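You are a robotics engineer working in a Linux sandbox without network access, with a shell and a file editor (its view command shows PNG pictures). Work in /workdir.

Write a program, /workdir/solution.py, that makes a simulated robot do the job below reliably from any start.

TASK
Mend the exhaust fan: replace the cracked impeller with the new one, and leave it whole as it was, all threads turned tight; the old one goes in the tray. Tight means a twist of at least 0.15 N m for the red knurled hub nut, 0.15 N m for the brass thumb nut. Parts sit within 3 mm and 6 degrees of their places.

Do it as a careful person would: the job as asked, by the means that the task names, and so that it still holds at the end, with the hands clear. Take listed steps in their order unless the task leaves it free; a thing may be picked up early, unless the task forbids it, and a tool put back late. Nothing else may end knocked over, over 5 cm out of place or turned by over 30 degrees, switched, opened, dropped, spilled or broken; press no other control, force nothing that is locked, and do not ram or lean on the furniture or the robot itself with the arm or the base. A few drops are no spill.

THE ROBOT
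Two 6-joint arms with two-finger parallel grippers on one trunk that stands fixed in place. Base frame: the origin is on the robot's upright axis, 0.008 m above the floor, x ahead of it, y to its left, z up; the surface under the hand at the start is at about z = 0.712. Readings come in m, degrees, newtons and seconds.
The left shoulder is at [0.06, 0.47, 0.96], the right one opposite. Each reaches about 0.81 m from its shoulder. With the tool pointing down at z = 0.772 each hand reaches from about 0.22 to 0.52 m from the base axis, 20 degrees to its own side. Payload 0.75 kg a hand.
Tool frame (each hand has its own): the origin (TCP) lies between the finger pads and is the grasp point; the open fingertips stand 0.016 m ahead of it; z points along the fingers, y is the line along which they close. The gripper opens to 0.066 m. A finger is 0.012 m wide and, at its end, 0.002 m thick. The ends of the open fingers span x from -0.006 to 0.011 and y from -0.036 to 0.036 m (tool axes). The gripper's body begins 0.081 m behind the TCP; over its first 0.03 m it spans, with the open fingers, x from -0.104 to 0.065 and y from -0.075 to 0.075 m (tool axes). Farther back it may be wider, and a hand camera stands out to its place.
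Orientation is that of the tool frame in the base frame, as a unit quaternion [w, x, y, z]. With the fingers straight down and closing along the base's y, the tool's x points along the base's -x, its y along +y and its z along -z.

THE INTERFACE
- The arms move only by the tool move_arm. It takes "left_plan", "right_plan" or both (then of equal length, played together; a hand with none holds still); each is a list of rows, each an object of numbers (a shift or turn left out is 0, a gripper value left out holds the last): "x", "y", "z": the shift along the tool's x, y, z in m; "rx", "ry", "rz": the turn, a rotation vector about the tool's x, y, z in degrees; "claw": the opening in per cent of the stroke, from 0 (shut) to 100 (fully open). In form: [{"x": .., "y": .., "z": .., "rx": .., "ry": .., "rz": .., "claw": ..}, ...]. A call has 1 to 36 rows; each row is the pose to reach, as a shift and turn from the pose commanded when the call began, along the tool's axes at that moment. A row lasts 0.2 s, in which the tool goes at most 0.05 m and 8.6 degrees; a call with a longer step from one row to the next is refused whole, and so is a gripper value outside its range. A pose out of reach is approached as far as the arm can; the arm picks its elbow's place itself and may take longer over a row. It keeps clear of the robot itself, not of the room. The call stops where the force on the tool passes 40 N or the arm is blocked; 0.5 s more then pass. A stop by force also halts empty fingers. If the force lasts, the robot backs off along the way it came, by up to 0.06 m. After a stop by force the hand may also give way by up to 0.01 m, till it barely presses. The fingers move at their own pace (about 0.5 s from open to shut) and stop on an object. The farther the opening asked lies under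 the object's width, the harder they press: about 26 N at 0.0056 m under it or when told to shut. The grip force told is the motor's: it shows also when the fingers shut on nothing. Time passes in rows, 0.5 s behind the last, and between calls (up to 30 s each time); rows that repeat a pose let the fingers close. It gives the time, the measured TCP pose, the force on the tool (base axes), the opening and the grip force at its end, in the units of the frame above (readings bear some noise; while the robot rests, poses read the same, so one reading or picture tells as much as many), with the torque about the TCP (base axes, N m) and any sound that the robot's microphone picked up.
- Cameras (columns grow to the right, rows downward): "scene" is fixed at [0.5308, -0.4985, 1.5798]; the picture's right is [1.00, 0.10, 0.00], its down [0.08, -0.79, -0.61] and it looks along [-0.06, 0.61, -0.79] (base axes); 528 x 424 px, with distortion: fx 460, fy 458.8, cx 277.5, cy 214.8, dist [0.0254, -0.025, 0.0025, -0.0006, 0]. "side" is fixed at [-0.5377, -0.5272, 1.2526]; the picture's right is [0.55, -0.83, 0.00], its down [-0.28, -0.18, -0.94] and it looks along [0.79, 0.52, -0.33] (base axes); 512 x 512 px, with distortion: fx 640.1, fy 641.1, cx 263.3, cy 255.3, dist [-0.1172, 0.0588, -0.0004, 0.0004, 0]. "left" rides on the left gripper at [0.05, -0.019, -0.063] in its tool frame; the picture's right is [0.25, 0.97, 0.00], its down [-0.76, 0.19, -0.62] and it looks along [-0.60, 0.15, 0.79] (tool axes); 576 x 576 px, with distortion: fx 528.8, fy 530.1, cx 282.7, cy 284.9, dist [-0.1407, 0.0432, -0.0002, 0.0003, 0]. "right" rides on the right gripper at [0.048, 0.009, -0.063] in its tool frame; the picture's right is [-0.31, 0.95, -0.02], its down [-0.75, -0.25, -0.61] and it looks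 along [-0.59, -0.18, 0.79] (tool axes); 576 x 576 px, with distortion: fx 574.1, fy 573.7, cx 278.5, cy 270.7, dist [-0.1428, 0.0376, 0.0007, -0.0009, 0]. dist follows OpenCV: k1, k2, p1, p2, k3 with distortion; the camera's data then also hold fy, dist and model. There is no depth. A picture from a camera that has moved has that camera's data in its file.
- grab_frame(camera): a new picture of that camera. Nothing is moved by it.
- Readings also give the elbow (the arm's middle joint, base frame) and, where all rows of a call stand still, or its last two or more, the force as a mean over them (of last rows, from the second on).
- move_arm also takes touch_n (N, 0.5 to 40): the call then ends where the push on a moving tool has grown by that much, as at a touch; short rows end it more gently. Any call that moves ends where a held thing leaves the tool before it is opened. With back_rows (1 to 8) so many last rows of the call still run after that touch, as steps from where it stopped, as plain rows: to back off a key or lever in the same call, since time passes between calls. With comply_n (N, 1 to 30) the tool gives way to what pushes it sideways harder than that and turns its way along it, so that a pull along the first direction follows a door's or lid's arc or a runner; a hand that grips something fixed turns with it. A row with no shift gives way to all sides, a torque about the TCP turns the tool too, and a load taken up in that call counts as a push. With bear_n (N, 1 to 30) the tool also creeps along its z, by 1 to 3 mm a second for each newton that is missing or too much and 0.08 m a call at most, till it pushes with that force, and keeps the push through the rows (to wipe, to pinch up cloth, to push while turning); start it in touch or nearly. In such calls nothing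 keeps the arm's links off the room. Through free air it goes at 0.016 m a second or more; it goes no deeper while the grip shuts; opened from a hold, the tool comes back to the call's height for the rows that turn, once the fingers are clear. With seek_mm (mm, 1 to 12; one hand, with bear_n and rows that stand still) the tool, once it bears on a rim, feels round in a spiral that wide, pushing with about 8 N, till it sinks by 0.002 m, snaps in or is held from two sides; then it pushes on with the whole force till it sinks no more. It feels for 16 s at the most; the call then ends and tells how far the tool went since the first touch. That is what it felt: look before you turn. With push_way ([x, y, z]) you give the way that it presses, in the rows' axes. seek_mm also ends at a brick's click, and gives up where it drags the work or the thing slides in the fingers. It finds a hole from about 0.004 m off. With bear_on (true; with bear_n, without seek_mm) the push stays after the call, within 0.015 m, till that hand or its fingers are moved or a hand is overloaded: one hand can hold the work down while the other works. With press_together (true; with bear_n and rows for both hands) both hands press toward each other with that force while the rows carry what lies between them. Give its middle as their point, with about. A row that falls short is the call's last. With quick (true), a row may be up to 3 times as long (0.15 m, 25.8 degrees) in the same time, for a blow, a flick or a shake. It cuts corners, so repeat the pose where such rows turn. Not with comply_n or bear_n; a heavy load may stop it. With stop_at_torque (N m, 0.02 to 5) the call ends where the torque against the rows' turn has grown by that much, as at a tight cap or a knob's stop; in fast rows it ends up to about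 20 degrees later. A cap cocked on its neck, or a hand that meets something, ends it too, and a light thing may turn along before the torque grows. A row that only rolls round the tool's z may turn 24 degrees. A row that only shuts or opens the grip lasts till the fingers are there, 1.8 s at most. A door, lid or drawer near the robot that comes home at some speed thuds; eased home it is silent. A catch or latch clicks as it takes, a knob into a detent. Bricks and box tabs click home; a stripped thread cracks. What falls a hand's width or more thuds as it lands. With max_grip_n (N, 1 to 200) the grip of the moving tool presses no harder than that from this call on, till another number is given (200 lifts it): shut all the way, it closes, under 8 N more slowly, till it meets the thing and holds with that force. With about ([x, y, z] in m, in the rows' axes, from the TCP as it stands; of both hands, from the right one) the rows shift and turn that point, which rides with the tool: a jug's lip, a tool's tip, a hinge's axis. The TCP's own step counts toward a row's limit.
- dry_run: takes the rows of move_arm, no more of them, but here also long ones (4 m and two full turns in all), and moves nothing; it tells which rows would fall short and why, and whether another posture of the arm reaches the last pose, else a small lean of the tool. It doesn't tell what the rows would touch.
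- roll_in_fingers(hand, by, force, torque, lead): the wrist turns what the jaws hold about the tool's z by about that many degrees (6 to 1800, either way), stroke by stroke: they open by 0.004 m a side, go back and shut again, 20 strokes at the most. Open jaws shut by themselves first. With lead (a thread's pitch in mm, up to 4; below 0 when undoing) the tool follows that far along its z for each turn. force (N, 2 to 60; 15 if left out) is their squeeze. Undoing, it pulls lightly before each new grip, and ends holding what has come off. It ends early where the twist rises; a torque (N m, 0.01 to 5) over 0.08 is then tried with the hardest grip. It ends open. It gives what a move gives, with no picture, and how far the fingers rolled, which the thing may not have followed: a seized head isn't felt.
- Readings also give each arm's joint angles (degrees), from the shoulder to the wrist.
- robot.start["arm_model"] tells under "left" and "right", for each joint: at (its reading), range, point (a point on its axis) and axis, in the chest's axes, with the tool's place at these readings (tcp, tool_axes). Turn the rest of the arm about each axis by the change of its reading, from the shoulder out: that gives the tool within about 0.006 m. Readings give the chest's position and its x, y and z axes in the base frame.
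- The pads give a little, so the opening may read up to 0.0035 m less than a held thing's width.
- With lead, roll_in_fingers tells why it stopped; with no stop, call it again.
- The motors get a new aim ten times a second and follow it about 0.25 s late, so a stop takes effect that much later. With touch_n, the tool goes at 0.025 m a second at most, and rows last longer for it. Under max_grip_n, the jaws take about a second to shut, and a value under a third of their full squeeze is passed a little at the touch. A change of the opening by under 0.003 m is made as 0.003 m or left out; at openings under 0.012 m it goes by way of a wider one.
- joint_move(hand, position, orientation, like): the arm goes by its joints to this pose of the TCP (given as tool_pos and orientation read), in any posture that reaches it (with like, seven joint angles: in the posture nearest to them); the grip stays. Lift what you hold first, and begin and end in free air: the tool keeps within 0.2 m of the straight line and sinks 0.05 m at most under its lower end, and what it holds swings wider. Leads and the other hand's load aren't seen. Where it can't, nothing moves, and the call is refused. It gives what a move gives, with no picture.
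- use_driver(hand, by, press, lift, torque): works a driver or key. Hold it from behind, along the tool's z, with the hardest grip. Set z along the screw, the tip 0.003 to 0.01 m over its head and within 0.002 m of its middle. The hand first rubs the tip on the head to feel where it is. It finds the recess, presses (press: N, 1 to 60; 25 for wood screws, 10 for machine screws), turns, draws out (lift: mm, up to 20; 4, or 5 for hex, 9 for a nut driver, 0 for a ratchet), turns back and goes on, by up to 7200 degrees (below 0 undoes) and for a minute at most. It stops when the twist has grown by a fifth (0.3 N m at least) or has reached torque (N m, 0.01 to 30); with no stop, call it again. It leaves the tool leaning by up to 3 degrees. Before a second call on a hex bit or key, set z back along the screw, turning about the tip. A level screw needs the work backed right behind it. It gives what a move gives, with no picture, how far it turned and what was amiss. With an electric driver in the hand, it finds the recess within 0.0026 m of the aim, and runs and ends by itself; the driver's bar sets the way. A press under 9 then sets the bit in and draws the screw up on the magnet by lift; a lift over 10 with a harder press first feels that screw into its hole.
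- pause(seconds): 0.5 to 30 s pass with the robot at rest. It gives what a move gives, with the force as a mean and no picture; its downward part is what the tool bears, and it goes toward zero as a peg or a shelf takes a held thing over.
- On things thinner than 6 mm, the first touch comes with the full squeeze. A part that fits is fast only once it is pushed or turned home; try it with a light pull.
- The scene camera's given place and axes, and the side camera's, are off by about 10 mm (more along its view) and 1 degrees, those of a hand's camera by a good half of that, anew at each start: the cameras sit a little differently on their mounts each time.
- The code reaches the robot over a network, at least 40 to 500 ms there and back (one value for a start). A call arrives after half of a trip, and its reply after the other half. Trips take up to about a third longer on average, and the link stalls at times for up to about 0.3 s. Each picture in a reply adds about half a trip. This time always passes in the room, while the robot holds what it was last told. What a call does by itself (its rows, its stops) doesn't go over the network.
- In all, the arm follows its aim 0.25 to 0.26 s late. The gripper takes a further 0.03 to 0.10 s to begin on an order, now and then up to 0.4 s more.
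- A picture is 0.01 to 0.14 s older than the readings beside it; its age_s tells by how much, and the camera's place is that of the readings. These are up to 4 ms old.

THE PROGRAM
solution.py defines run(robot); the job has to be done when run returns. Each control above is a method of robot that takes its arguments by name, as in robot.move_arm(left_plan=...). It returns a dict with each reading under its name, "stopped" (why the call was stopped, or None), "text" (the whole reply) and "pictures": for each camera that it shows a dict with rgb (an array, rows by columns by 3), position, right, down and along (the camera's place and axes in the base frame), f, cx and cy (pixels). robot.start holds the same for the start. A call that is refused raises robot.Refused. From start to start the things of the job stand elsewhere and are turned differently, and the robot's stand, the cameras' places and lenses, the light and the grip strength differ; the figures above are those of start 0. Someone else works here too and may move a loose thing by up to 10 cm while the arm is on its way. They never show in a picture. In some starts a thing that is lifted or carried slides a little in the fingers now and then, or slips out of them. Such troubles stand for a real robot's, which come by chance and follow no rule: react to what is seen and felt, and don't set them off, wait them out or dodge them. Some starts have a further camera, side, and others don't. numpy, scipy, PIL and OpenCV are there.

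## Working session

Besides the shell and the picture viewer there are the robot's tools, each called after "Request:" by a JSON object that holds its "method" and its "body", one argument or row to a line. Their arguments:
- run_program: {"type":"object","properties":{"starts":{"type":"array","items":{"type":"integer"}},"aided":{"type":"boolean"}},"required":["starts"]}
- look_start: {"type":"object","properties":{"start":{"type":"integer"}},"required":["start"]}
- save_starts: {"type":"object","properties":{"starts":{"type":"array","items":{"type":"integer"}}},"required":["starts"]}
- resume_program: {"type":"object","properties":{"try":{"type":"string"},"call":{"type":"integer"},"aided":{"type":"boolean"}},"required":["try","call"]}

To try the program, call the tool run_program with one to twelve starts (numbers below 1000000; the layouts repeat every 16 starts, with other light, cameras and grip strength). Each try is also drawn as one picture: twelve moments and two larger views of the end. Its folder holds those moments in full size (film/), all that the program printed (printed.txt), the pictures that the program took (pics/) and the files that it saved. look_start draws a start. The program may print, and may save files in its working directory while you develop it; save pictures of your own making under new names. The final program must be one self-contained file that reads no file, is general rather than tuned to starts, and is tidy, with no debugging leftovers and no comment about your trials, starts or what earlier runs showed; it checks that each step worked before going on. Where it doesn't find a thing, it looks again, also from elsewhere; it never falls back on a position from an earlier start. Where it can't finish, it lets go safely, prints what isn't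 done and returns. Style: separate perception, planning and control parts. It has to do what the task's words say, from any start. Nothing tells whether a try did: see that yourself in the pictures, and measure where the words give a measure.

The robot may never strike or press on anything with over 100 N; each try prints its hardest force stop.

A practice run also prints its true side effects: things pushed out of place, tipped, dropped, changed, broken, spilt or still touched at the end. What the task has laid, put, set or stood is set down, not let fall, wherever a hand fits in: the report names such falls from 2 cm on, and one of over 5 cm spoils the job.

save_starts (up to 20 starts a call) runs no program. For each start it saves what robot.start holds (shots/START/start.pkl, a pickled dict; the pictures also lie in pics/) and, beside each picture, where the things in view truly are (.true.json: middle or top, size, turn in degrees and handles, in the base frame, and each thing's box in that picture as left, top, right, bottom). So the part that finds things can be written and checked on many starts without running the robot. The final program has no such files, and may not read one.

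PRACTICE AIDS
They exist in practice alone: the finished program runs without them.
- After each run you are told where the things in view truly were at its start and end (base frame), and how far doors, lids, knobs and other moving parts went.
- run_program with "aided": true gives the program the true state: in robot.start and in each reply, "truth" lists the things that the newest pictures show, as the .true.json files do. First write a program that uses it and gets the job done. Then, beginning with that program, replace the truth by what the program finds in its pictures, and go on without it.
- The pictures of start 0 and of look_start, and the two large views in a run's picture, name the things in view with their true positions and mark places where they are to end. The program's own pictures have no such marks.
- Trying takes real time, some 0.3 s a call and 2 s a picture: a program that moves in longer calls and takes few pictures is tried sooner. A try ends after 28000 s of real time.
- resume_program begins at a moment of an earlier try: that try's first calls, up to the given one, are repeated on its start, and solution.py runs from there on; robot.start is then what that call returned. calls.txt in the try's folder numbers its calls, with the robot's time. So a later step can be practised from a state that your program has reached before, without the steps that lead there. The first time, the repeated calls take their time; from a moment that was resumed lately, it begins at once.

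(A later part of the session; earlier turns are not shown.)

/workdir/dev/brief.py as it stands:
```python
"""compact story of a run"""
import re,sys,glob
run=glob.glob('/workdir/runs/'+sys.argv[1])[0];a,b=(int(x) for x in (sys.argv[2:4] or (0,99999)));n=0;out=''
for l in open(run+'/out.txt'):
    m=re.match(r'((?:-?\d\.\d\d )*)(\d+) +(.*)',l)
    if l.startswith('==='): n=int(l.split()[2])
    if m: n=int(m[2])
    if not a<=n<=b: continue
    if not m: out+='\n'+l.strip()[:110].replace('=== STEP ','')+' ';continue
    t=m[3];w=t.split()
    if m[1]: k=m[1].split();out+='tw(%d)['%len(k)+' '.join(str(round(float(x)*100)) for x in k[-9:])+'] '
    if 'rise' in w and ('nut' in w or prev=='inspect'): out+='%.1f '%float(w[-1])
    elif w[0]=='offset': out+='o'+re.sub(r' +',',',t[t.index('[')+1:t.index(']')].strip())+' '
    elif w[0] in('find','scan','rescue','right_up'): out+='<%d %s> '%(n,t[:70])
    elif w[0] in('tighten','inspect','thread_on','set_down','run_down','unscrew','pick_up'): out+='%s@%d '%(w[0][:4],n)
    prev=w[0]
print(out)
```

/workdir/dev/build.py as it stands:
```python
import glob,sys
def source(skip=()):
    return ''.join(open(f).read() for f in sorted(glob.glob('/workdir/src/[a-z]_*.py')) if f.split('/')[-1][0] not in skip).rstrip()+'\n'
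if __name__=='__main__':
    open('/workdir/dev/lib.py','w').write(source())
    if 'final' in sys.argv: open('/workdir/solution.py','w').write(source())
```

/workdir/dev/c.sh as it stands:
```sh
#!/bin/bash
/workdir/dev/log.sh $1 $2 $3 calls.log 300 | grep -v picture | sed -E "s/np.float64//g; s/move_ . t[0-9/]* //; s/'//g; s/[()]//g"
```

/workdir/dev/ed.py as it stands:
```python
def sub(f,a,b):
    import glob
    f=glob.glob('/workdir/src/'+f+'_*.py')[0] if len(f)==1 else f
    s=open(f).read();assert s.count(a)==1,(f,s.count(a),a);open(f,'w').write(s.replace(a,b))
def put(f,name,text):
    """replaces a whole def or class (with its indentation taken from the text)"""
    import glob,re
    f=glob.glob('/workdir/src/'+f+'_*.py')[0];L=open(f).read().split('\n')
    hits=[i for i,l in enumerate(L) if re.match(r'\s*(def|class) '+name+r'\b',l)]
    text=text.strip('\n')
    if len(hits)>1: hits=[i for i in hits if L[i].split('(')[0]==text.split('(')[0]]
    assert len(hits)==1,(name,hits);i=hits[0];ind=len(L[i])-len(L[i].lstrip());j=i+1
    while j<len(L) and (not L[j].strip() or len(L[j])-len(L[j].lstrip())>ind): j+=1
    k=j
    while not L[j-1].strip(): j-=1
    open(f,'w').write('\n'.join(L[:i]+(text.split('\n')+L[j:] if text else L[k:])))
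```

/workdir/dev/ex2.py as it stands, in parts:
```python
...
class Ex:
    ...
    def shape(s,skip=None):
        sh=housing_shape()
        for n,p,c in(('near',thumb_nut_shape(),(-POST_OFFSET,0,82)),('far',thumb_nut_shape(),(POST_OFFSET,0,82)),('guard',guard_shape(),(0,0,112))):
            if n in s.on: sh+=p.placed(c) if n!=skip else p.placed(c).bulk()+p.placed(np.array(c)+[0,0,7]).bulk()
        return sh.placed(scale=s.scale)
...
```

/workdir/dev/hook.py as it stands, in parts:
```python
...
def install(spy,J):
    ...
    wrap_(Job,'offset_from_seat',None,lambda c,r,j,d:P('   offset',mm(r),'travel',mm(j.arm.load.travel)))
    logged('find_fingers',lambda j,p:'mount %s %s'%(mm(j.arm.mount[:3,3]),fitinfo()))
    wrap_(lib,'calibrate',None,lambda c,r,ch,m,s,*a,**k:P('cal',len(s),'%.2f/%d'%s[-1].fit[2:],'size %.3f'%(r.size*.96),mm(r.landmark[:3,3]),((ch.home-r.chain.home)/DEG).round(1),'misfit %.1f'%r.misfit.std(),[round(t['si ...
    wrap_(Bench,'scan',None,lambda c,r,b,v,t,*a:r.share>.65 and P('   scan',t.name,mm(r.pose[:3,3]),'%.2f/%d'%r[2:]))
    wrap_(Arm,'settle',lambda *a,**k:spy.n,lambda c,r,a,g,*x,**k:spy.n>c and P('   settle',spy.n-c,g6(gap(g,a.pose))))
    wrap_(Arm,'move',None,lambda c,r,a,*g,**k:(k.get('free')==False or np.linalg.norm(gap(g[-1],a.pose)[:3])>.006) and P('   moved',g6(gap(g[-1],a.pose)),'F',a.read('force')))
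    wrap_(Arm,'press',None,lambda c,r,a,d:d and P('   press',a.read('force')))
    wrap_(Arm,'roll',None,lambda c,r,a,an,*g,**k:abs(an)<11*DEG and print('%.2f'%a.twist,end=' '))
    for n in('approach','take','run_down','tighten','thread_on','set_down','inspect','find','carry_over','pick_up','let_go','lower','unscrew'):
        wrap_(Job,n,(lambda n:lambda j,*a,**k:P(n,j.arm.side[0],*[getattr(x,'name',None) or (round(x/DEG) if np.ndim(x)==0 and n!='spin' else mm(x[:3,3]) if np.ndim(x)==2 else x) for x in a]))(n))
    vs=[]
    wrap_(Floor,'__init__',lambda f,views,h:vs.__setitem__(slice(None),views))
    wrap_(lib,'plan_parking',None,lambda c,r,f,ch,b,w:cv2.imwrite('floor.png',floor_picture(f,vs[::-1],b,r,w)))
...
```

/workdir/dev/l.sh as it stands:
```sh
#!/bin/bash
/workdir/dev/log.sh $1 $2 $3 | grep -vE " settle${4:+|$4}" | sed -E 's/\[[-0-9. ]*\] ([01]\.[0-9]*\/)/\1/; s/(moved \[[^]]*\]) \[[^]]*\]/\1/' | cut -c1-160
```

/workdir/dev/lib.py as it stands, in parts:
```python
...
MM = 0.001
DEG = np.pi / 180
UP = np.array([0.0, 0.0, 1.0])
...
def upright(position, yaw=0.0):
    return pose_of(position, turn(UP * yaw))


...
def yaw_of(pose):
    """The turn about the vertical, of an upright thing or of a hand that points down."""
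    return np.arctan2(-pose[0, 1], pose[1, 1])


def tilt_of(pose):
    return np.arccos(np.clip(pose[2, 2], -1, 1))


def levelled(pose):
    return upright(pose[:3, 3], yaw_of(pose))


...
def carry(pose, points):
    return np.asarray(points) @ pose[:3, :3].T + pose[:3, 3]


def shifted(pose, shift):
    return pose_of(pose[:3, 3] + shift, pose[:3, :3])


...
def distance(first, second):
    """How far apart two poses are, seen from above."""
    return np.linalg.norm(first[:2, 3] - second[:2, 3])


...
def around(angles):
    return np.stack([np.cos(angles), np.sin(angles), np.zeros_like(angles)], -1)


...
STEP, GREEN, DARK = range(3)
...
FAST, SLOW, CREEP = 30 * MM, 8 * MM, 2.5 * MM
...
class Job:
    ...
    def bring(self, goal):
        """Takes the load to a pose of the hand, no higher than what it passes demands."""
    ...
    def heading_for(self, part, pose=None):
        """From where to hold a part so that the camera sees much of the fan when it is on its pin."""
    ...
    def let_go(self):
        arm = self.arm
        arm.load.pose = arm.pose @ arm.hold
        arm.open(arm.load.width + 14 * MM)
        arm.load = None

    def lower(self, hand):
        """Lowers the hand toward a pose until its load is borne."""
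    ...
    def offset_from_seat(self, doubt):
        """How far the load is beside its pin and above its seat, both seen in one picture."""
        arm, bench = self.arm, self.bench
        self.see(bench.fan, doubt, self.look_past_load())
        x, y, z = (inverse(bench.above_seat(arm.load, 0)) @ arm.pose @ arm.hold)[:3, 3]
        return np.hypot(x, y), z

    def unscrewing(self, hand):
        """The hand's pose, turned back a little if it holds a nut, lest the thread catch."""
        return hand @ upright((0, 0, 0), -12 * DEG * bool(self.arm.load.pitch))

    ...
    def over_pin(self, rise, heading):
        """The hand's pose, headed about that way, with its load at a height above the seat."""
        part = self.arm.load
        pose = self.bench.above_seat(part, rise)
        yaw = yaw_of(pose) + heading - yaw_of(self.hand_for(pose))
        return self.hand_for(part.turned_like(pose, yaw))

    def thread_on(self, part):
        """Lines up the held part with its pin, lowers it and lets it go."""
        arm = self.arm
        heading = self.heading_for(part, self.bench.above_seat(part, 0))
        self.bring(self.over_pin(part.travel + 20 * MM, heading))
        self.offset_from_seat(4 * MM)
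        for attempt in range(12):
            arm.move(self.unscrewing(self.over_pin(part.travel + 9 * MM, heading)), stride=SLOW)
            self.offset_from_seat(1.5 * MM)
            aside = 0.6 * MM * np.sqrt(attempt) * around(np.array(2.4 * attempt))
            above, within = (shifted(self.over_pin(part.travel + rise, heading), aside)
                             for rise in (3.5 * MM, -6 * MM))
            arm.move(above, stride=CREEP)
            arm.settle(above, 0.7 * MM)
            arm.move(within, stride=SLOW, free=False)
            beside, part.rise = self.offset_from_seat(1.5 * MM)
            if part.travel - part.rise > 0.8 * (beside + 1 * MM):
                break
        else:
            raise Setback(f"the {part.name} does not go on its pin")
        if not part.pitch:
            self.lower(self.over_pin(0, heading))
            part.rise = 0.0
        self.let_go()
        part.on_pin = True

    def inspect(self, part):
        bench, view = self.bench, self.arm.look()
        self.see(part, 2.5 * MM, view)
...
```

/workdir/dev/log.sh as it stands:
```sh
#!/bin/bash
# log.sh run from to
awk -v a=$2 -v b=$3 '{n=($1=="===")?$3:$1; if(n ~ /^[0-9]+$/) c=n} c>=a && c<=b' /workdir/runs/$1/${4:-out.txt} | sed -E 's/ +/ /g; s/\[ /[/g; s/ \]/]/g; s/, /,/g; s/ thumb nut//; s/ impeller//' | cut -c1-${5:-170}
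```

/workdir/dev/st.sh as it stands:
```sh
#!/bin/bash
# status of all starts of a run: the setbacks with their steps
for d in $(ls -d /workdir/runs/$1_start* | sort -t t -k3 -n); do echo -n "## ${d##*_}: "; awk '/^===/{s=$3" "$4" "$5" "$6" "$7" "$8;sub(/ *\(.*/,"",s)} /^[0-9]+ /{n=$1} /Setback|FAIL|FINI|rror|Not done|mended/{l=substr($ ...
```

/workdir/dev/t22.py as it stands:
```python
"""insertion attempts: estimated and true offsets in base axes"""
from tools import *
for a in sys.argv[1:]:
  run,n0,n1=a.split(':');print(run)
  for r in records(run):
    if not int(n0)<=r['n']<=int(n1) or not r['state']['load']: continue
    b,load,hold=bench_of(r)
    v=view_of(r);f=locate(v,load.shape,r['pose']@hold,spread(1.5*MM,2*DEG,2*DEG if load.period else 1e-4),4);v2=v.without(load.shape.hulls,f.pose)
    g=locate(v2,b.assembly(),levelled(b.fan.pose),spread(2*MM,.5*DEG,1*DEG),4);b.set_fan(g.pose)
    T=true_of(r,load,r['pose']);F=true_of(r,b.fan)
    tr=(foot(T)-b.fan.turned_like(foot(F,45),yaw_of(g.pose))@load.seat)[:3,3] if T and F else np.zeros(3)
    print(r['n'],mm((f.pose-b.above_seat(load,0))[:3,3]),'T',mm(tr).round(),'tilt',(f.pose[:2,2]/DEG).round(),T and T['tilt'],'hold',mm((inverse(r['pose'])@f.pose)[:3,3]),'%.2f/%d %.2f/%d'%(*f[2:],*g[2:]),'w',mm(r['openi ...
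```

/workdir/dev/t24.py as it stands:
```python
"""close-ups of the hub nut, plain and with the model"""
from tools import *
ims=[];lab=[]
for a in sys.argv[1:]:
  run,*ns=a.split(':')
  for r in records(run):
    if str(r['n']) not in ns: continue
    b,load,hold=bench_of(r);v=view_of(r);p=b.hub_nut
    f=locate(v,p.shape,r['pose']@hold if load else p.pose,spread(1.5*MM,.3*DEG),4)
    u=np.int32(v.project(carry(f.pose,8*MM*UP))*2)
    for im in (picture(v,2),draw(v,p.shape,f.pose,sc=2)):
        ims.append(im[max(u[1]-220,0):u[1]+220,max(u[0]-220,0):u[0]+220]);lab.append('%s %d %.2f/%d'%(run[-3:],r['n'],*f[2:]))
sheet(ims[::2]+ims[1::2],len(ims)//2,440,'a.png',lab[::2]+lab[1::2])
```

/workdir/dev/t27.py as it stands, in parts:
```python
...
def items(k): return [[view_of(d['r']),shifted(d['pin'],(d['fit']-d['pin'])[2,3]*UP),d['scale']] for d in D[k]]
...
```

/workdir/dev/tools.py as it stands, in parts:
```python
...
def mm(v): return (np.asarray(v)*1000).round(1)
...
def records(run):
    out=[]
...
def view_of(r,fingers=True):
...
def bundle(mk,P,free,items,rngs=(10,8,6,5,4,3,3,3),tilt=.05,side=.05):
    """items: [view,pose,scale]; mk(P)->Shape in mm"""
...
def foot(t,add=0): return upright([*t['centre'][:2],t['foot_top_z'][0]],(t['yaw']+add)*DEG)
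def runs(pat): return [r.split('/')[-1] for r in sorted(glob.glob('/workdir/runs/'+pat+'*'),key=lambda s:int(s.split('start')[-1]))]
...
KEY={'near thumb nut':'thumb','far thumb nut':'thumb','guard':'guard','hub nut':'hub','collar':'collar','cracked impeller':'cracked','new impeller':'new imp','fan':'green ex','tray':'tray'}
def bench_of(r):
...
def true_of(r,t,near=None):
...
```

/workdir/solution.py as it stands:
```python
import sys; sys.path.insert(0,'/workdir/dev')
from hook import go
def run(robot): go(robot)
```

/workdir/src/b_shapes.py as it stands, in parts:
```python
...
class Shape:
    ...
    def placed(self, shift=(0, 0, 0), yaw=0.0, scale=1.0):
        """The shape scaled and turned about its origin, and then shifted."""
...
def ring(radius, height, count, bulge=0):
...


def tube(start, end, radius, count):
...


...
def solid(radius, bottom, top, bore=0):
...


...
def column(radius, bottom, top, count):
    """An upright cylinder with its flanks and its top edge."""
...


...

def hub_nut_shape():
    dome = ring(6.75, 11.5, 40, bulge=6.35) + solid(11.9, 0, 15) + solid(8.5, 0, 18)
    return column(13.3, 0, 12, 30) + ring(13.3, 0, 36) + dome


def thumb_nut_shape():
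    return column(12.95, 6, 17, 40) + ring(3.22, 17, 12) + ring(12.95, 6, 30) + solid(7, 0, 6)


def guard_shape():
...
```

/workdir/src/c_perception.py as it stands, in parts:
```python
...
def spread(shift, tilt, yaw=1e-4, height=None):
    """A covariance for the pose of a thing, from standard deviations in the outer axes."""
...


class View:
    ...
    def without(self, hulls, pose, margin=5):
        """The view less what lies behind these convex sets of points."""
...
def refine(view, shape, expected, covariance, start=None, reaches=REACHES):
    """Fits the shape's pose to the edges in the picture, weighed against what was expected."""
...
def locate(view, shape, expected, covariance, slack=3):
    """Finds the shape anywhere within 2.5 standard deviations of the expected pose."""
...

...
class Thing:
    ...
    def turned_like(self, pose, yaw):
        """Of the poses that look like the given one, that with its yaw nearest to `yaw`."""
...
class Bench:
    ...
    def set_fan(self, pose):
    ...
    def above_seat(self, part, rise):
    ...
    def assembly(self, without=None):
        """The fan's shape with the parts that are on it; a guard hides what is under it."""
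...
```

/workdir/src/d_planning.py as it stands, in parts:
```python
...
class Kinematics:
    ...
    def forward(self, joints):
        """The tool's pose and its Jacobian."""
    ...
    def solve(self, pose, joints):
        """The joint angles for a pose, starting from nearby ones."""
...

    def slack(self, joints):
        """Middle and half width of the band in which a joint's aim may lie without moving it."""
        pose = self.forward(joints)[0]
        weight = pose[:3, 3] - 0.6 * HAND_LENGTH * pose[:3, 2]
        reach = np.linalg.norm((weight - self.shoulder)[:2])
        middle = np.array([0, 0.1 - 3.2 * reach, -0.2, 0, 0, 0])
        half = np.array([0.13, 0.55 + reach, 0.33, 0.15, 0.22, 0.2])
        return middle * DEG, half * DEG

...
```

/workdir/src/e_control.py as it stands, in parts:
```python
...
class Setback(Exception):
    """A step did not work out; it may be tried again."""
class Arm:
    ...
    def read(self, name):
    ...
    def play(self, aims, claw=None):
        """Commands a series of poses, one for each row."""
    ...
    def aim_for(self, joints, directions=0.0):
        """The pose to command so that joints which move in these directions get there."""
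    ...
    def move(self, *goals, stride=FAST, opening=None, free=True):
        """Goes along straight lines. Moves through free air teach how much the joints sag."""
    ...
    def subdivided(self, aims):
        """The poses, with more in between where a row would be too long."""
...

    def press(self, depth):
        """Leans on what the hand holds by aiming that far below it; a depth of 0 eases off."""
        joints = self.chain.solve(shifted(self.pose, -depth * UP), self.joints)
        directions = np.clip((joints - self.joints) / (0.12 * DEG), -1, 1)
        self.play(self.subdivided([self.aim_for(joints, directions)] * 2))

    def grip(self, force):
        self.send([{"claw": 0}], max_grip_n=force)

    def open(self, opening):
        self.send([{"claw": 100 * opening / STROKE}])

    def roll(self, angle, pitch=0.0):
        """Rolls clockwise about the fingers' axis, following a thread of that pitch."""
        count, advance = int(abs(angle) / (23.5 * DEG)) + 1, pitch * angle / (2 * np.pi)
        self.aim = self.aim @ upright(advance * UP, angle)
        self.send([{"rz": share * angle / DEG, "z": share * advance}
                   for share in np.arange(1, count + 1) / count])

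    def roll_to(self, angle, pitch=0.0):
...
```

```bash
cd /workdir && bash dev/c.sh 022_start4 455 468 | cut -c1-150; bash dev/l.sh 022_start4 455 468 | cut -c1-150; python dev/brief.py 022_start4 230 330 | cut -c1-300;  bash dev/c.sh 022_start3 470 560 | tail -12| cut -c1-250
```

```text
456 8 {z: 5.5,rz: 12.1} [482.9 240.7 816.7] j7 1.9 F [3.1,-1.2,-0.7] Tz -0.04 w 24.1 18.6 
457 6 {} [483.3 240.8 815.9] j7 1.9 F [0.7,-0.3,0.1] Tz -0.02 w 24.1 18.4 
458 6 {} [482.4 240.8 815.6] j7 1.5 F [3.1,-1.2,-0.7] Tz 0.01 w 24.1 18.1 
459 6 {} [481.9 241.1 815.3] j7 1.8 F [-0.1,-0.3,0.2] Tz 0.02 w 24.1 18.1 
460 7 {z: 9.8} [482.4 241. 809.6] j7 2.0 F [-2.9,1.5,2.6] Tz 0.0 w 23.1 19.4 
462 7 {x: -1.0,z: -14.3,ry: -1.3,rz: -11.9} [478.9 243.1 811.3] j7 14.5 F [-1.8,0.5,-2.9] Tz -0.02 w 23.1 19.1 
464 7 {x: 2.3,z: 3.0,rx: -2.9,ry: -1.4,rz: 12.1} [480.4 243.2 813.5] j7 6.5 F [1.1,-0.1,-0.7] Tz -0.03 w 23.1 19.3 
465 6 {} [478.9 243.6 813.4] j7 6.4 F [0.1,-0.1,0.1] Tz 0.05 w 23.1 19.4 
466 7 {y: -1.1,z: 10.0} [481.3 242.2 810.5] j7 6.4 F [-2.3,1.1,9.0] Tz 0.0 w 23.1 19.2 
468 7 {x: -2.6,y: 1.5,z: -14.2,rz: -12.0} [479.6 243.2 816.6] j7 18.4 F [0.6,0.5,-1.2] Tz 0.02 w 23.1 19.0 
455 held [0.2 -0.2 -0.3] 0.69/27 w24.1 F[1.7 -1.5 -0.2] T[483,242,800] y-52 t4
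455 see fan [0.3 -0.3 -0.1] 0.88/203 T[483,241,713] y-105 t0
455 offset [0. 18.6] travel 9.6
460 moved [0.1 -0.4 4.4] F [-2.9 1.5 2.6]
461 held [-0.4 -0.1 0.9] 0.78/28 w23.1 F[-2.9 1.5 2.6] T[483,241,792] y-50 t0
461 see fan [0.1 -0.6 0.2] 0.91/167 T[483,241,713] y-105 t0
461 offset [0.4 8.7] travel 9.6
462 moved [-3.5 1.9 -8.2] F [-1.8 0.5 -2.9]
463 held [-0.5 -0.5 1.6] 0.68/25 w23.1 F[-1.8 0.5 -2.9] T[480,243,794] y-43 t0
463 see fan [-3. 1.9 0.1] 0.90/166 T[480,242,713] y-100 t0
463 offset [1.1 11.9] travel 9.6
466 moved [2.4 -1. 7.6] F [-2.3 1.1 9.]
467 held [-0.3 0.1 0.2] 0.76/28 w23.1 F[-2.3 1.1 9.] T[482,241,792] y-54 t4
467 see fan [0.5 0.3 -0.4] 0.90/171 T[480,242,713] y-100 t0
467 offset [1.5 11.9] travel 9.6
0.5 0.8 unsc@234 0.9 2.0 3.0 4.2 5.2 6.2 7.4 8.8 9.7 9.8 9.5 o0.9,21.8 set_@299 
306 take off the collar (687s) o0.7,9.6 o0.6,33.2 set_@320 
327 take off the cracked impeller (720s) 
544 6 {} [431.1 211.3 812.7] j7 12.1 F [0.6,-0.6,-0.1] Tz -0.01 w 22.7 19.6 
545 7 {x: 1.2,z: 9.4} [432. 210.7 810.1] j7 12.1 F [-1.6,1.3,10.7] Tz 0.01 w 22.4 17.9 
547 7 {y: 1.8,z: -14.0,rz: -11.9} [428.8 213.7 817.] j7 25.1 F [-1.8,0.5,-0.8] Tz -0.03 w 22.4 17.9 
549 8 {y: 2.8,z: 5.9,ry: -1.9,rz: 11.9} [431.4 215.5 811.7] j7 14.7 F [0.5,0.1,-0.6] Tz -0.02 w 22.4 17.9 
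550 6 {} [430.7 216.3 811.7] j7 14.8 F [0.3,0.1,-0.4] Tz -0.03 w 22.4 18.8 
551 7 {x: 1.2,z: 9.5} [432.8 215.1 810.2] j7 15.3 F [-0.9,1.0,4.1] Tz -0.01 w 22.4 18.1 
553 12 {x: -13.2,y: 5.1,z: -75.3} [432.5 213.8 877.5] j7 12.4 F [-1.6,2.1,-1.1] Tz -0.01 w 22.4 18.2 
554 joint l t1195/1270 1 {} [432.4 213.8 877.4] j7 12.4 F [-1.7,0.9,-1.3] Tz 0.02 w 22.4 18.5 
555 11 {x: 8.8,y: -5.6,z: 48.6} [429.8 214.4 829.6] j7 13.2 F [-1.2,0.3,-0.1] Tz 0.01 w 22.4 18.5 
557 7 {x: 1.5,y: -1.0,z: 11.8,rz: -12.2} [430.5 213.9 817.5] j7 25.5 F [0.7,-0.6,-1.0] Tz -0.01 w 22.4 18.4 
559 8 {x: 1.2,z: 5.8,ry: -1.7,rz: 12.0} [431.2 214.5 811.6] j7 15.0 F [0.3,0.5,-0.8] Tz 0.01 w 22.4 18.0 
560 6 {} [430.1 214.6 810.8] j7 14.5 F [0.5,-0.8,-1.0] Tz 0.0 w 22.4 17.8 
```

```bash
cd /workdir && python - <<'E'
import sys;sys.path.insert(0,'dev')
from ed import *
put('b','hub_nut_shape','''
def hub_nut_shape():
    dome = ring(9.3, 14, 60, bulge=3.75) + solid(11.6, 0, 16.5) + solid(7, 0, 19)
    return (solid(13.05, 0, 14) + ring(13.05, 0, 48) + ring(13.05, 14, 36) + dome
            + tube(2 * UP, 11 * UP, 13.3, 4))
''')
put('b','thumb_nut_shape','''
def thumb_nut_shape():
    return column(12.88, 6, 16.9, 40) + ring(3.23, 16.9, 12) + ring(13, 6, 30) + solid(7, 0, 6)
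''')
E
python dev/build.py; cd dev; cat > t28.py <<'E'
"""held parts above their pins: estimated less true offsets in tool axes; tilt when truly upright"""
from tools import *
res={}
for run in runs(sys.argv[1]):
  cnt={}
  for r in records(run):
    if not r['state'] or not r['state']['load']: continue
    b,load,hold=bench_of(r)
    if distance(b.above_seat(load,0),r['pose'])>.01 or not any(k in load.name for k in sys.argv[2:]): continue
    cnt[load.name]=cnt.get(load.name,0)+1
    if cnt[load.name]>6: continue
    v=view_of(r);p=r['pose']@hold
    for k in range(2): f=locate(v,load.shape,p,spread(1.5*MM,2*DEG,2*DEG if load.period else 1e-4),4);p=f.pose
    g=locate(v.without(load.shape.hulls,f.pose),b.assembly(),levelled(b.fan.pose),spread(2.5*MM,.5*DEG,1.5*DEG),4);b.set_fan(g.pose)
    T=true_of(r,load,r['pose']);F=true_of(r,b.fan)
    if not(T and F): continue
    tr=np.array(T['centre'])-(b.fan.turned_like(foot(F,45),yaw_of(g.pose))@load.seat)[:3,3]
    h={'hub':10,'thumb':8.5,'collar':5}.get(KEY[load.name],0)*b.scale
    e=carry(f.pose,h*UP)-b.above_seat(load,0)[:3,3]-tr;R=upright((0,0,0),yaw_of(r['pose']))[:3,:3]
    res.setdefault((load.name,run),[]).append(np.r_[R.T@e*1000,tilt_of(f.pose)/DEG-T['tilt'],f.share,f.count])
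for name in sorted({k[0] for k in res}):
  M=np.array([np.mean(v,0) for k,v in res.items() if k[0]==name]);print(name,len(M),M.mean(0).round(2),M.std(0).round(2))
E
python t28.py 022 nut collar
```

```text
collar 10 [-0.43 -0.13 -0.43  0.2   0.96 43.06] [0.41 0.33 0.29 0.17 0.01 2.09]
far thumb nut 10 [ 0.42  0.09  0.16  0.08  0.96 45.74] [0.53 0.33 0.52 0.26 0.03 2.27]
hub nut 10 [ 0.37  0.12 -1.93  0.75  0.81 43.57] [0.24 0.3  0.43 0.69 0.03 2.03]
near thumb nut 10 [ 0.11  0.18 -0.79  0.2   0.99 46.38] [0.31 0.43 0.61 0.32 0.01 1.51]
```

```bash
cd /workdir/dev && python t22.py 022_start0:483:494 022_start4:453:463 022_start1:440:520 022_start9:440:520 2>&1 | cut -c1-130 | head -24; python t24.py 022_start0:483 022_start4:461 022_start15:502 && echo ok
```

```text
022_start0
483 [ 3.2 -1.  27.6] T [ 3.  0. 29.] tilt [ 0. -0.] 0 hold [-0.6  0.5 20.4] 0.80/41 0.78/173 w 23.2
485 [ 0.5  1.3 15.4] T [ 0.  2. 16.] tilt [-3. -0.] 4 hold [-0.5  0.4 20.2] 0.75/39 0.75/130 w 23.2
492 [ 3.5 -0.6  9.2] T [2. 0. 9.] tilt [-4. -0.] 5 hold [-0.3  0.4 20. ] 0.78/40 0.76/129 w 23.2
494 [ 0.5  1.4 14.5] T [ 0.  2. 15.] tilt [-3. -0.] 3 hold [-0.4  0.4 20.1] 0.77/40 0.75/127 w 23.2
022_start4
453 [ 1.2  1.7 27.6] T [ 1.  2. 29.] tilt [ 0. -0.] 0 hold [-0.9  0.2 20. ] 0.76/42 0.90/232 w 24.1
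455 [ 1.3  0.1 16.6] T [ 0.  1. 17.] tilt [-3.  1.] 4 hold [-0.9  0.3 20.2] 0.77/43 0.88/204 w 24.1
461 [-0.  -0.1  8.1] T [0. 0. 9.] tilt [0. 1.] 0 hold [ 0.2 -0.3 17.8] 0.81/42 0.91/167 w 23.1
463 [0.2 0.1 9.9] T [ 0.  1. 11.] tilt [0. 0.] 0 hold [-0.4 -0.3 17.7] 0.85/44 0.90/166 w 23.1
022_start1
441 [ 0.8 -0.2 17.3] T [ 0. -1. 18.] tilt [-2. -0.] 2 hold [ 0.3  0.7 20.9] 0.79/44 0.79/148 w 24.2
448 [0.6 0.2 6.6] T [0. 0. 8.] tilt [-1.  1.] 0 hold [ 1.1  0.8 20.3] 0.74/43 0.72/132 w 24.6
022_start9
450 [-123.3 -399.5  -12.8] T [0. 0. 0.] tilt [0. 0.] 1 hold [ 2.9 -0.  33. ] 0.90/71 0.00/0 w 30.6
467 [ 1.   0.4 39.5] T [ 2.  0. 40.] tilt [-0. -0.] 0 hold [ 1.6 -0.  16.9] 1.00/39 0.88/169 w 17.7
469 [ 0.2  0.2 28.6] T [ 1. -1. 28.] tilt [-0. -0.] 0 hold [ 1.5 -0.  16.9] 0.90/35 0.87/146 w 17.7
474 [-0.1 -0.1 11.8] T [ 1. -1. 12.] tilt [1. 0.] 1 hold [ 1.3 -0.  17.3] 0.95/37 0.90/109 w 17.7
490 [ 0.6  0.  27.2] T [ 1. -1. 29.] tilt [ 0. -2.] 1 hold [ 0.5  0.5 19.6] 0.82/41 0.77/162 w 23.7
492 [ 0.4  0.6 17. ] T [ 0.  0. 19.] tilt [-0. -1.] 0 hold [ 0.4  0.5 19.6] 0.86/43 0.76/142 w 23.7
498 [-0.1  0.4  4.8] T [0. 0. 7.] tilt [ 0. -0.] 0 hold [ 0.5  0.  19.5] 0.88/45 0.83/119 w 23.7
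ok
```

View /workdir/v/a.png

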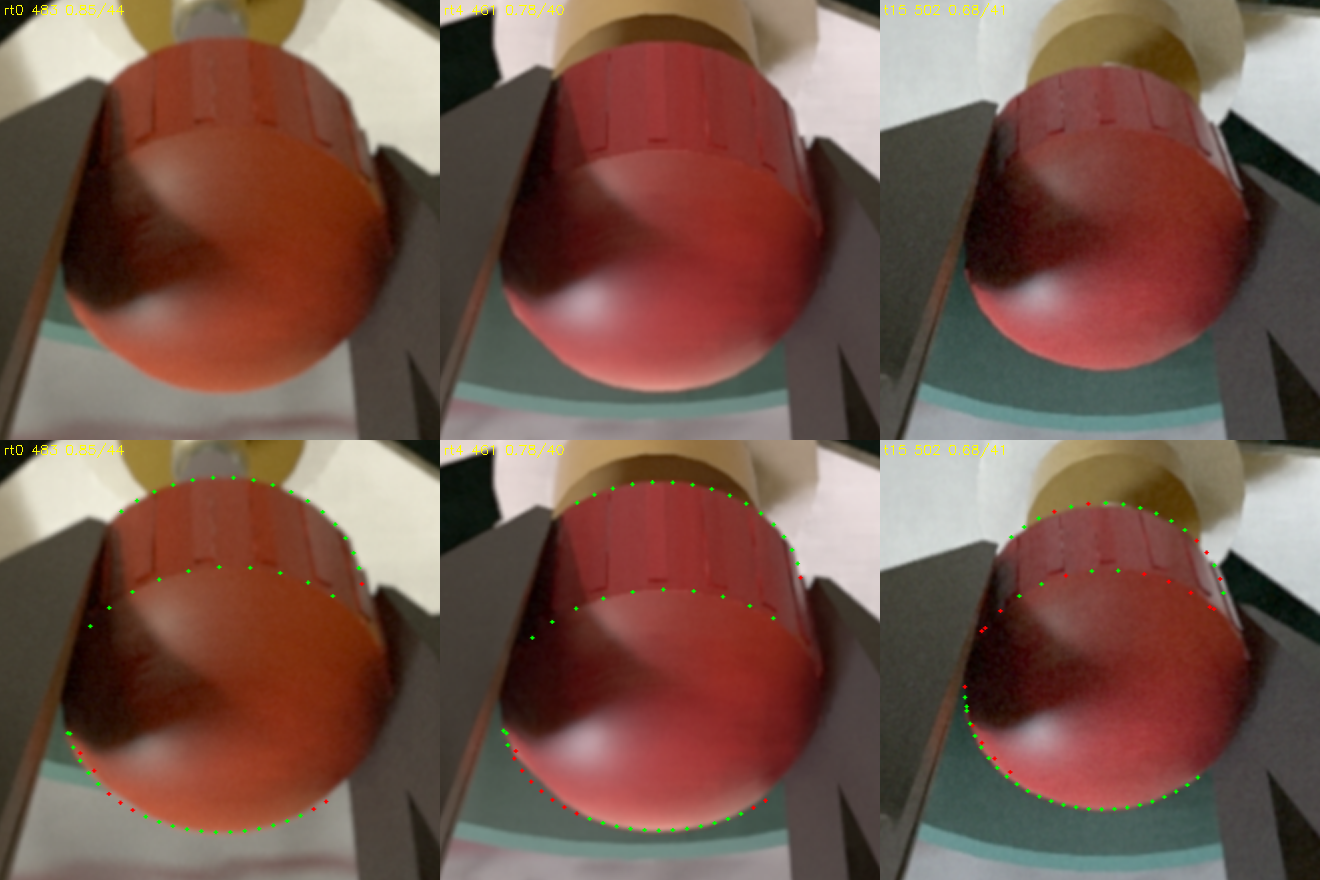

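```bash
cd /workdir/dev && cat > t27.py <<'E'
from tools import *
D=pickle.load(open('/tmp/onpin.pkl','rb'))
def items(k): return [[view_of(d['r']),shifted(d['pin'],(d['fit']-d['pin'])[2,3]*UP),d['scale']] for d in D[k]]
def hub(P): return ring(P['r0'],0,48)+ring(P['r1'],P['h1'],48)+tube(2*UP,11*UP,P['rt'],6)+ring(P['R'],P['hz'],60,bulge=P['b'])+solid(min(P['r0'],P['r1']),0,P['h1'])+solid(11,0,16.5)+solid(7,0,19)
for hz in (14,13):
  P=dict(r0=13.03,r1=13,h1=14,rt=13.3,R=8.6,hz=hz,b=4.2)
  it=items('hub');P=bundle(hub,P,['r0','rt','R','b'],it,rngs=(6,5,4,3,3,3),tilt=50,side=.05)
  print(mm(np.mean([np.r_[(d['r']['pose'][:3,:3].T@(T-d['pin'])[:3,3])[:2],T[2,3]-d['T']['foot_top_z'][0]] for (v,T,sc),d in zip(it,D['hub'])],0)))
E
python t27.py
```

```text
med 0.33 r0=13.01(0.01) rt=13.29(0.01) R=13.10(0.06) b=-0.09(0.06)
[ 0.1 -0.   2.6]
med 0.39 r0=13.00(0.01) rt=13.29(0.01) R=10.42(0.06) b=2.76(0.06)
[ 0.1 -0.   2.6]
```

```bash
cd /workdir/dev && cat > t27.py <<'E'
from tools import *
it=[]
for run in runs('022'):
  c=0
  for r in records(run):
    if r['state'] and r['state']['load']=='hub nut' and c<4:
      c+=1;b,load,hold=bench_of(r);v=view_of(r);f=locate(v,load.shape,r['pose']@hold,spread(1.5*MM,2*DEG),4);v.maps={};it.append((v,f.pose,b.scale))
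def hub(R,hz,b): return ring(R,hz,60,bulge=b)+solid(11,0,16.5)+solid(7,0,19)+solid(13,0,14)+ring(13.02,0,48)+ring(13,14,36)+tube(2*UP,11*UP,13.3,4)
out=[]
for a in (12.8,13,13.2):
 for b in (3.75,5,6.5,8):
  for s in (9.8,10,10.2):
    R=a-b;hz=14+(s-b)/.7071-R
    F=[refine(v,hub(R,hz,b).placed(scale=sc),T,spread(3*MM,2*DEG),reaches=(5,3,3)) for v,T,sc in it]
    out.append((np.mean([f.share for f in F]),a,b,s,R,hz,np.mean([f.count for f in F]),np.mean([(f.pose-T)[2,3] for f,(v,T,sc) in zip(F,it)])*1000,np.mean([tilt_of(f.pose) for f in F])/DEG))
for o in sorted(out)[::-1][:8]: print(np.round(o,2))
E
python t27.py
```

```text
[ 0.89 13.    6.5   9.8   6.5  12.17 52.52  1.62  2.52]
[ 0.89 13.    8.    9.8   5.   11.55 52.    1.69  2.52]
[ 0.88 13.2   8.    9.8   5.2  11.35 53.52  1.65  2.51]
[ 0.88 12.8   8.    9.8   4.8  11.75 51.38  1.73  2.49]
[ 0.88 12.8   6.5   9.8   6.3  12.37 51.62  1.65  2.53]
[ 0.87 12.8   5.    9.8   7.8  12.99 51.82  1.58  2.58]
[ 0.87 13.    5.    9.8   8.   12.79 51.75  1.51  2.51]
[ 0.87 12.8   3.75  9.8   9.05 13.51 51.28  1.49  2.55]
```

```bash
cd /workdir && bash dev/l.sh 022_start14 979 984 | cut -c1-130; bash dev/l.sh 022_start14 1135 1200 | cut -c1-130; bash dev/st.sh 022 | cut -c1-200; bash dev/l.sh 022_start9 30 60 | grep -v "^[0-9]* cal" | cut -c1-130 | head -30
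```

```text
981 see far [0.9 -0.6 -0.2] 0.88/67 T[509,128,781] y-110 t0 rise 0.40
981 see fan [2.5 4.1 -2.1] 0.74/68 T[442,195,720] y-90 t0
Setback: the far does not sit home.
984 approach l far 114
1141 see near [0.5 -1.4 -0.1] 0.91/69 T[374,260,781] y-128 t0 rise -0.40
1141 see fan [-0.1 -0.7 -0.1] 0.84/248 T[442,194,720] y-89 t0
=== STEP 1142 slide the fan back (2219s)
1142 approach l guard -44
1144 see fan [0.8 0.3 -0.5] 0.83/338 T[442,194,720] y-89 t0
1146 see guard [0.1 -0. 0.1] 0.82/190 T[443,194,777] y-44 t0 rise 0.10
1148 see guard [0.2 0.1 -0.4] 0.73/153 T[443,194,777] y-44 t0 rise -0.27
1152 moved [-2.3 2.4 -1.4] F [-8.1 5.6 -7.5]
1155 see fan [-9.7 -1.5 -1.2] 0.46/184 T[498,158,720] y-111 t0
Setback: the fan is not where it was.
1158 find l fan
1160 scan fan 0.85/451
=== STEP 1161 take the hands away (2276s)
FINISHED
## start0: 
  [471 fit the hub nut] @567 the hub nut does not go on its pin.++++ @910 FAILED fit the hub nut
## start1: 
  [928 take the hands away] @926 FINISHED
## start3: 
  [127 take off the far thumb] @183 the far thumb nut is not free.
  [460 fit the hub nut] @552 the hub nut does not go on its pin.+ @688 stopped in row 4 (left hand): the force on the tool passed its limit at 45 N (the read @695 the hub nut is not seen in the finger
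## start4: 
  [442 fit the hub nut] @538 the hub nut does not go on its pin. @561 the fan is not where it was. @648 the hub nut does not go on its pin.++ @812 FAILED fit the hub nut
## start5: 
  [612 fit the far thumb nut] @755 stopped in row 5 (left hand): the held thing left the tool; the commanded pose is now 
  [929 take the hands away] @927 FINISHED
## start6: 
  [500 fit the guard] @591 the guard does not go on its pin. @595 the fan is not where it was. @679 the guard does not go on its pin. @747 the fan is not where it was.+ @761 FAILED fit the guard
## start7: 
  [0 find the things] @16     if not job.attempt(step): print('FAILED',name);return @16 KeyError: 'size'
## start9: 
  [0 find the things] @37 the tray is not in sight.
  [576 fit the guard] @579 the guard is not where it was.
  [877 take the hands away] @876 FINISHED
## start10: 
  [0 find the things] @8     if not job.attempt(step): print('FAILED',name);return @8 KeyError: 'size'
## start13: 
  [849 take the hands away] @847 FINISHED
## start14: 
  [469 fit the hub nut] @571 the hub nut does not go on its pin.+
  [869 fit the far thumb nut] @877 stopped in row 5 (left hand): the held thing left the tool; the commanded pose is now  @981 the far thumb nut does not sit home.
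  [1142 slide the fan back] @1155 the fan is not where it was.
  [1161 take the hands away] @1160 FINISHED
## start15: 
  [490 fit the hub nut] @579 the hub nut does not go on its pin.
  [973 take the hands away] @972 FINISHED
37 scan new 0.92/122
37 scan new 0.99/153
37 scan tray 0.67/94
37 scan tray 0.66/93
Setback: the tray is not in sight.
```

```bash
cd /workdir && ls runs/022_start14 | grep -v state_; cd dev; cat > t29.py <<'E'
"""true fan pose: first, at the start of the work, before and after the slide back"""
from tools import *
import re
for run in runs(sys.argv[1]):
  st={m[2].strip():int(m[1]) for m in re.finditer(r'=== STEP (\d+) ([^(]*)',open(f'/workdir/runs/{run}/out.txt').read())}
  F=[(r['n'],t) for r in records(run) for t in r['truth'] if 'green ex' in t['name'] and 'centre' in t]
  def at(n): t=min(F,key=lambda f:abs(f[0]-n))[1];return np.r_[np.array(t['centre'][:2])*1000,t['yaw']]
  a=at(0);print(run,a,*[at(st.get(k,9999)+d)-a for k,d in(('take off the near thumb nut',2),('slide the fan back',0),('x',0))])
E
python t29.py 022
```

```text
calls.log
calls.txt
film
film.png
floor.png
out.txt
own
pics
printed.txt
solution.py
views.pkl
022_start0 [ 526.  205. -118.] [-29.  19.   0.] [-33.  20.   0.] [-33.  20.   0.]
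022_start1 [440. 273. -83.] [0. 0. 0.] [-14.   1.   2.] [-14.   1.   2.]
022_start3 [ 454.  201. -100.] [0. 0. 0.] [-14.  10.  44.] [-14.  10.  44.]
022_start4 [ 486.  243. -108.] [0. 0. 0.] [-6.  1. 32.] [-6.  1. 32.]
022_start5 [482. 260. -94.] [0. 0. 0.] [-15.   6.   7.] [-15.   6.   7.]
022_start6 [360. 306. -87.] [0. 0. 0.] [-9.  6.  2.] [-9.  6.  2.]
022_start7 [360. 172. -83.] [0. 0. 0.] [0. 0. 0.] [0. 0. 0.]
022_start9 [ 386.  152. -102.] [0. 0. 0.] [-18.  15.   0.] [-4.  4.  0.]
022_start10 [389. 168. -98.] [0. 0. 0.] [0. 0. 0.] [0. 0. 0.]
022_start13 [457. 300. -73.] [0. 0. 0.] [-14.   6.  -1.] [-14.   6.  -1.]
022_start14 [ 500.  154. -119.] [-36.  31.   0.] [-58.  40.  30.] [-2.  4.  8.]
022_start15 [438. 153. -91.] [-10.   9.   0.] [-30.  11.   6.] [-6.  1.  1.]
```

```bash
cd /workdir && python - <<'E'
import sys;sys.path.insert(0,'dev')
from ed import *
put('b','hub_nut_shape','''
def hub_nut_shape():
    dome = ring(6.5, 12.2, 60, bulge=6.5) + solid(11, 0, 16.5) + solid(7, 0, 19)
    knurl = solid(13, 0, 14) + tube(2 * UP, 11 * UP, 13.3, 4)
    return knurl + ring(13, 0, 48) + ring(13, 14, 36) + dome
''')
sub('d','''    def slack(self, joints):''','''    def swung(self, joints, drop):
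        """The joint angles after the shoulder alone has lowered the hand by `drop`."""
        return joints - np.eye(6)[1] * drop / self.forward(joints)[1][2, 1]

    def slack(self, joints):''')
put('e','press','''
    def press(self, depth):
        """Aims that far below the hand with the shoulder alone; a depth of 0 eases off."""
        path = [self.chain.swung(self.joints, drop)
                for drop in np.linspace(0, depth, 2 + int(abs(depth) / CREEP))]
        directions = np.sign(path[-1] - self.joints)
        self.play(self.subdivided([self.aim_for(joints, directions) for joints in path]))

    def touch_down(self, goal, depth):
        """Comes down on a pose by the shoulder alone, whose lag then cannot push the hand aside."""
        chain = self.chain
        above = chain.forward(chain.swung(chain.solve(goal, self.joints), -4 * MM))[0]
        for _ in range(5):
            self.move(above, stride=SLOW)
            height = (self.pose - goal)[2, 3]
            if distance(chain.forward(chain.swung(self.joints, height))[0], goal) < 0.5 * MM:
                break
        self.press(height + depth)
''')
put('f','thread_on','''
    def thread_on(self, part):
        """Lines up the held part with its pin, lowers it and lets it go."""
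        arm = self.arm
        heading = self.heading_for(part, self.bench.above_seat(part, 0))
        self.bring(self.over_pin(part.travel + 20 * MM, heading))
        self.offset_from_seat(4 * MM)
        for attempt in range(10):
            arm.move(self.unscrewing(self.over_pin(part.travel + 9 * MM, heading)), stride=SLOW,
                     free=not attempt)
            self.offset_from_seat(2 * MM)
            aside = 0.45 * MM * np.sqrt(attempt) * around(np.array(2.4 * attempt))
            on_top = shifted(self.over_pin(part.travel, heading), aside)
            arm.touch_down(on_top, 3 * MM)
            arm.move(shifted(on_top, -5 * MM * UP), stride=CREEP, free=False)
            beside, part.rise = self.offset_from_seat(1.5 * MM)
            sunk = part.travel - part.rise > 0.8 * (beside + 1 * MM)
            if sunk or part.pitch and beside < (0.6 + 0.08 * attempt) * MM:
                break
            arm.press(-3 * MM)
        else:
            raise Setback(f"the {part.name} does not go on its pin")
        if not part.pitch:
            self.lower(self.over_pin(0, heading))
            part.rise = 0.0
        self.let_go()
        part.on_pin = True
''')
E
python dev/build.py; grep -h "=== STEP.*fit the \(hub\|guard\)" runs/022_start{0,3,4,6,14,15}/out.txt
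```

```text
=== STEP 471 fit the hub nut (1017s)
=== STEP 460 fit the hub nut (1032s)
=== STEP 442 fit the hub nut (912s)
=== STEP 405 fit the hub nut (897s)
=== STEP 500 fit the guard (1074s)
=== STEP 469 fit the hub nut (942s)
=== STEP 849 fit the guard (1642s)
=== STEP 490 fit the hub nut (992s)
=== STEP 664 fit the guard (1336s)
```

Request:
{"method": "resume_program", "body": {
  "try": "022_start0",
  "call": 471,
  "aided": true
}}

```text
start 0: the program ran to its end; ended at 1304 s after 110 calls; force stops 0; side effects: none; picture: runs/023_start0/film.png
truly, at the start (base frame, m): new impeller middle [0.441, 0.078, 0.727], turned 40.0 degrees; brass collar middle [0.526, 0.205, 0.778], turned -118.0 degrees; wire guard middle [0.526, 0.205, 0.798], turned -73.0 degrees; red knurled hub nut middle [0.526, 0.205, 0.793], turned -118.0 degrees; brass thumb nut middle [0.497, 0.299, 0.785], turned -118.0 degrees; brass thumb nut middle [0.556, 0.11, 0.785], turned -118.0 degrees; cracked impeller middle [0.525, 0.202, 0.759], turned -118.0 degrees; fan scrap top [0.387, -0.118, 0.716], turned -81.0 degrees; green exhaust fan middle [0.526, 0.205, 0.753], turned -118.0 degrees; tray middle [0.387, -0.118, 0.722], turned -81.0 degrees; batten holder middle [0.579, -0.122, 0.733], turned -103.0 degrees; see-through carrier bag middle [0.59, -0.179, 0.77]
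truly, at the end (base frame, m): new impeller middle [0.493, 0.229, 0.759], turned 29.0 degrees; brass collar middle [0.491, 0.227, 0.778], turned -114.0 degrees; wire guard middle [0.512, 0.517, 0.737], turned 31.0 degrees; red knurled hub nut middle [0.462, 0.266, 0.729], turned -148.0 degrees; brass thumb nut middle [0.486, 0.374, 0.721], turned 96.0 degrees; brass thumb nut middle [0.54, 0.351, 0.721], turned -127.0 degrees; cracked impeller middle [0.386, -0.122, 0.731], turned -117.0 degrees; fan scrap top [0.387, -0.118, 0.716], turned -81.0 degrees; green exhaust fan middle [0.49, 0.227, 0.753], turned -118.0 degrees; wide yellow tape roll middle [0.636, -0.066, 0.742], turned -103.0 degrees; lead's lamp holder middle [0.511, -0.362, 0.729], turned 114.0 degrees; lamp holder push bar middle [0.511, -0.365, 0.729], slid to -0.003 (shut -0.003, open 0.003); holder box middle [0.555, -0.504, 0.746], turned -103.0 degrees; batten holder middle [0.579, -0.122, 0.733], turned -103.0 degrees; tray middle [0.387, -0.118, 0.722], turned -81.0 degrees; fan plate box middle [0.551, -0.628, 0.769], turned -52.0 degrees
truly, parts that move: lamp holder push bar slides from -3 (shut) to 3 (open) mm: -3 at the start, -3 to -3 on the way, -3 at the end
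```

```bash
cd /workdir && bash dev/l.sh 023_start0 471 600 | cut -c1-140 | head -60
```

```text
=== STEP 471 fit the hub nut (0s)
471 pick_up l hub nut -16 0
471 approach l hub nut -16 0
472 moved [1.5 0.4 5.8] F [-2.8 1.3 0.8]
473 see hub nut [-0. 0.2 0.3] 0.90/95 T[589,320,712] y6 t0
475 see hub nut [-0.1 -0.6 -0.5] 0.86/89 T[589,320,712] y6 t0
477 see hub nut [-0.2 0.4 0.2] 0.79/77 T[589,320,712] y6 t0
477 take l hub nut -16 0
482 moved [-1.9 0.7 -7.6] F [6.4 -2.5 -1.]
482 thread_on l hub nut
484 held [0.4 0.1 -0.2] 0.85/47 w23.5 F[0.9 -0.4 -0.6] T[491,227,814] y-7 t0
484 see fan [0.2 0.1 -0.1] 0.78/174 T[490,227,712] y-118 t0
484 offset [0.7 30.5] travel 9.6
486 held [-0.1 0. 0.3] 0.85/46 w23.5 F[-3. 2.7 -1.] T[490,228,805] y5 t1
486 see fan [-0.1 0.1 0.2] 0.76/157 T[490,227,712] y-118 t0
486 offset [0.9 22.1] travel 9.6
492 press [-1.6 -0.1 4.]
493 moved [2. 0. 5.1] F [-1. 0.9 6.4]
494 held [-0. 0.1 0.1] 0.89/48 w23.5 F[-1. 0.9 6.4] T[493,228,793] y-7 t1
494 see fan [0.2 -0.3 -0.1] 0.76/128 T[490,227,712] y-118 t0
494 offset [2.1 9.9] travel 9.6
495 press [1.7 -0.2 -2.5]
496 moved [-2.1 0.3 -3.7] F [0.5 0.5 -0.5]
497 held [-0.1 -0.1 0.] 0.80/44 w23.5 F[0.5 0.5 -0.5] T[489,227,798] y5 t1
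497 see fan [-0.4 0.4 0.] 0.78/128 T[490,227,712] y-118 t0
497 offset [2.1 15.] travel 9.6
503 press [-2.1 0.1 2.1]
504 moved [0. 0. 5.8] F [-5. 3.5 -0.2]
505 held [0.1 0. -0.] 0.87/47 w23.5 F[-5. 3.5 -0.2] T[491,227,793] y-7 t0
505 see fan [-0.2 -0.2 0.2] 0.76/120 T[490,227,712] y-118 t0
505 offset [0.4 10.2] travel 9.6
505 let_go l
506 run_down l hub nut
508 see hub nut [0.2 -2. -1.5] 0.20/19 T[462,266,711] y-148 t86 rise 10.23
Setback: the fan is not where it was.
511 find l fan
516 scan fan 0.67/332
523 scan fan 0.84/163
523 approach l hub nut -30
525 see fan [2.2 -1. -2.3] 0.57/197 T[490,227,712] y-118 t0
527 see hub nut [-6.7 5.3 -7.4] 0.33/35 T[462,266,711] y-148 t86 rise 10.23
Setback: the fan is not where it was.
530 find l fan
534 scan fan 0.67/332
537 scan fan 0.67/349
541 scan fan 0.84/170
541 approach l hub nut -30
543 see fan [4. -1. -2.5] 0.56/200 T[490,227,712] y-118 t0
545 see hub nut [1.9 -6. 2.5] 0.39/40 T[462,266,711] y-148 t86 rise 10.23
Setback: the fan is not where it was.
548 find l fan
552 scan fan 0.66/325
555 scan fan 0.65/343
559 scan fan 0.82/160
559 approach l hub nut -30
561 see fan [3.7 -1.7 -2.3] 0.59/206 T[490,227,712] y-118 t0
563 see hub nut [2.2 -5.9 1.9] 0.34/35 T[462,266,711] y-148 t86 rise 10.23
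Setback: the fan is not where it was.
566 find l fan
570 scan fan 0.68/335
```

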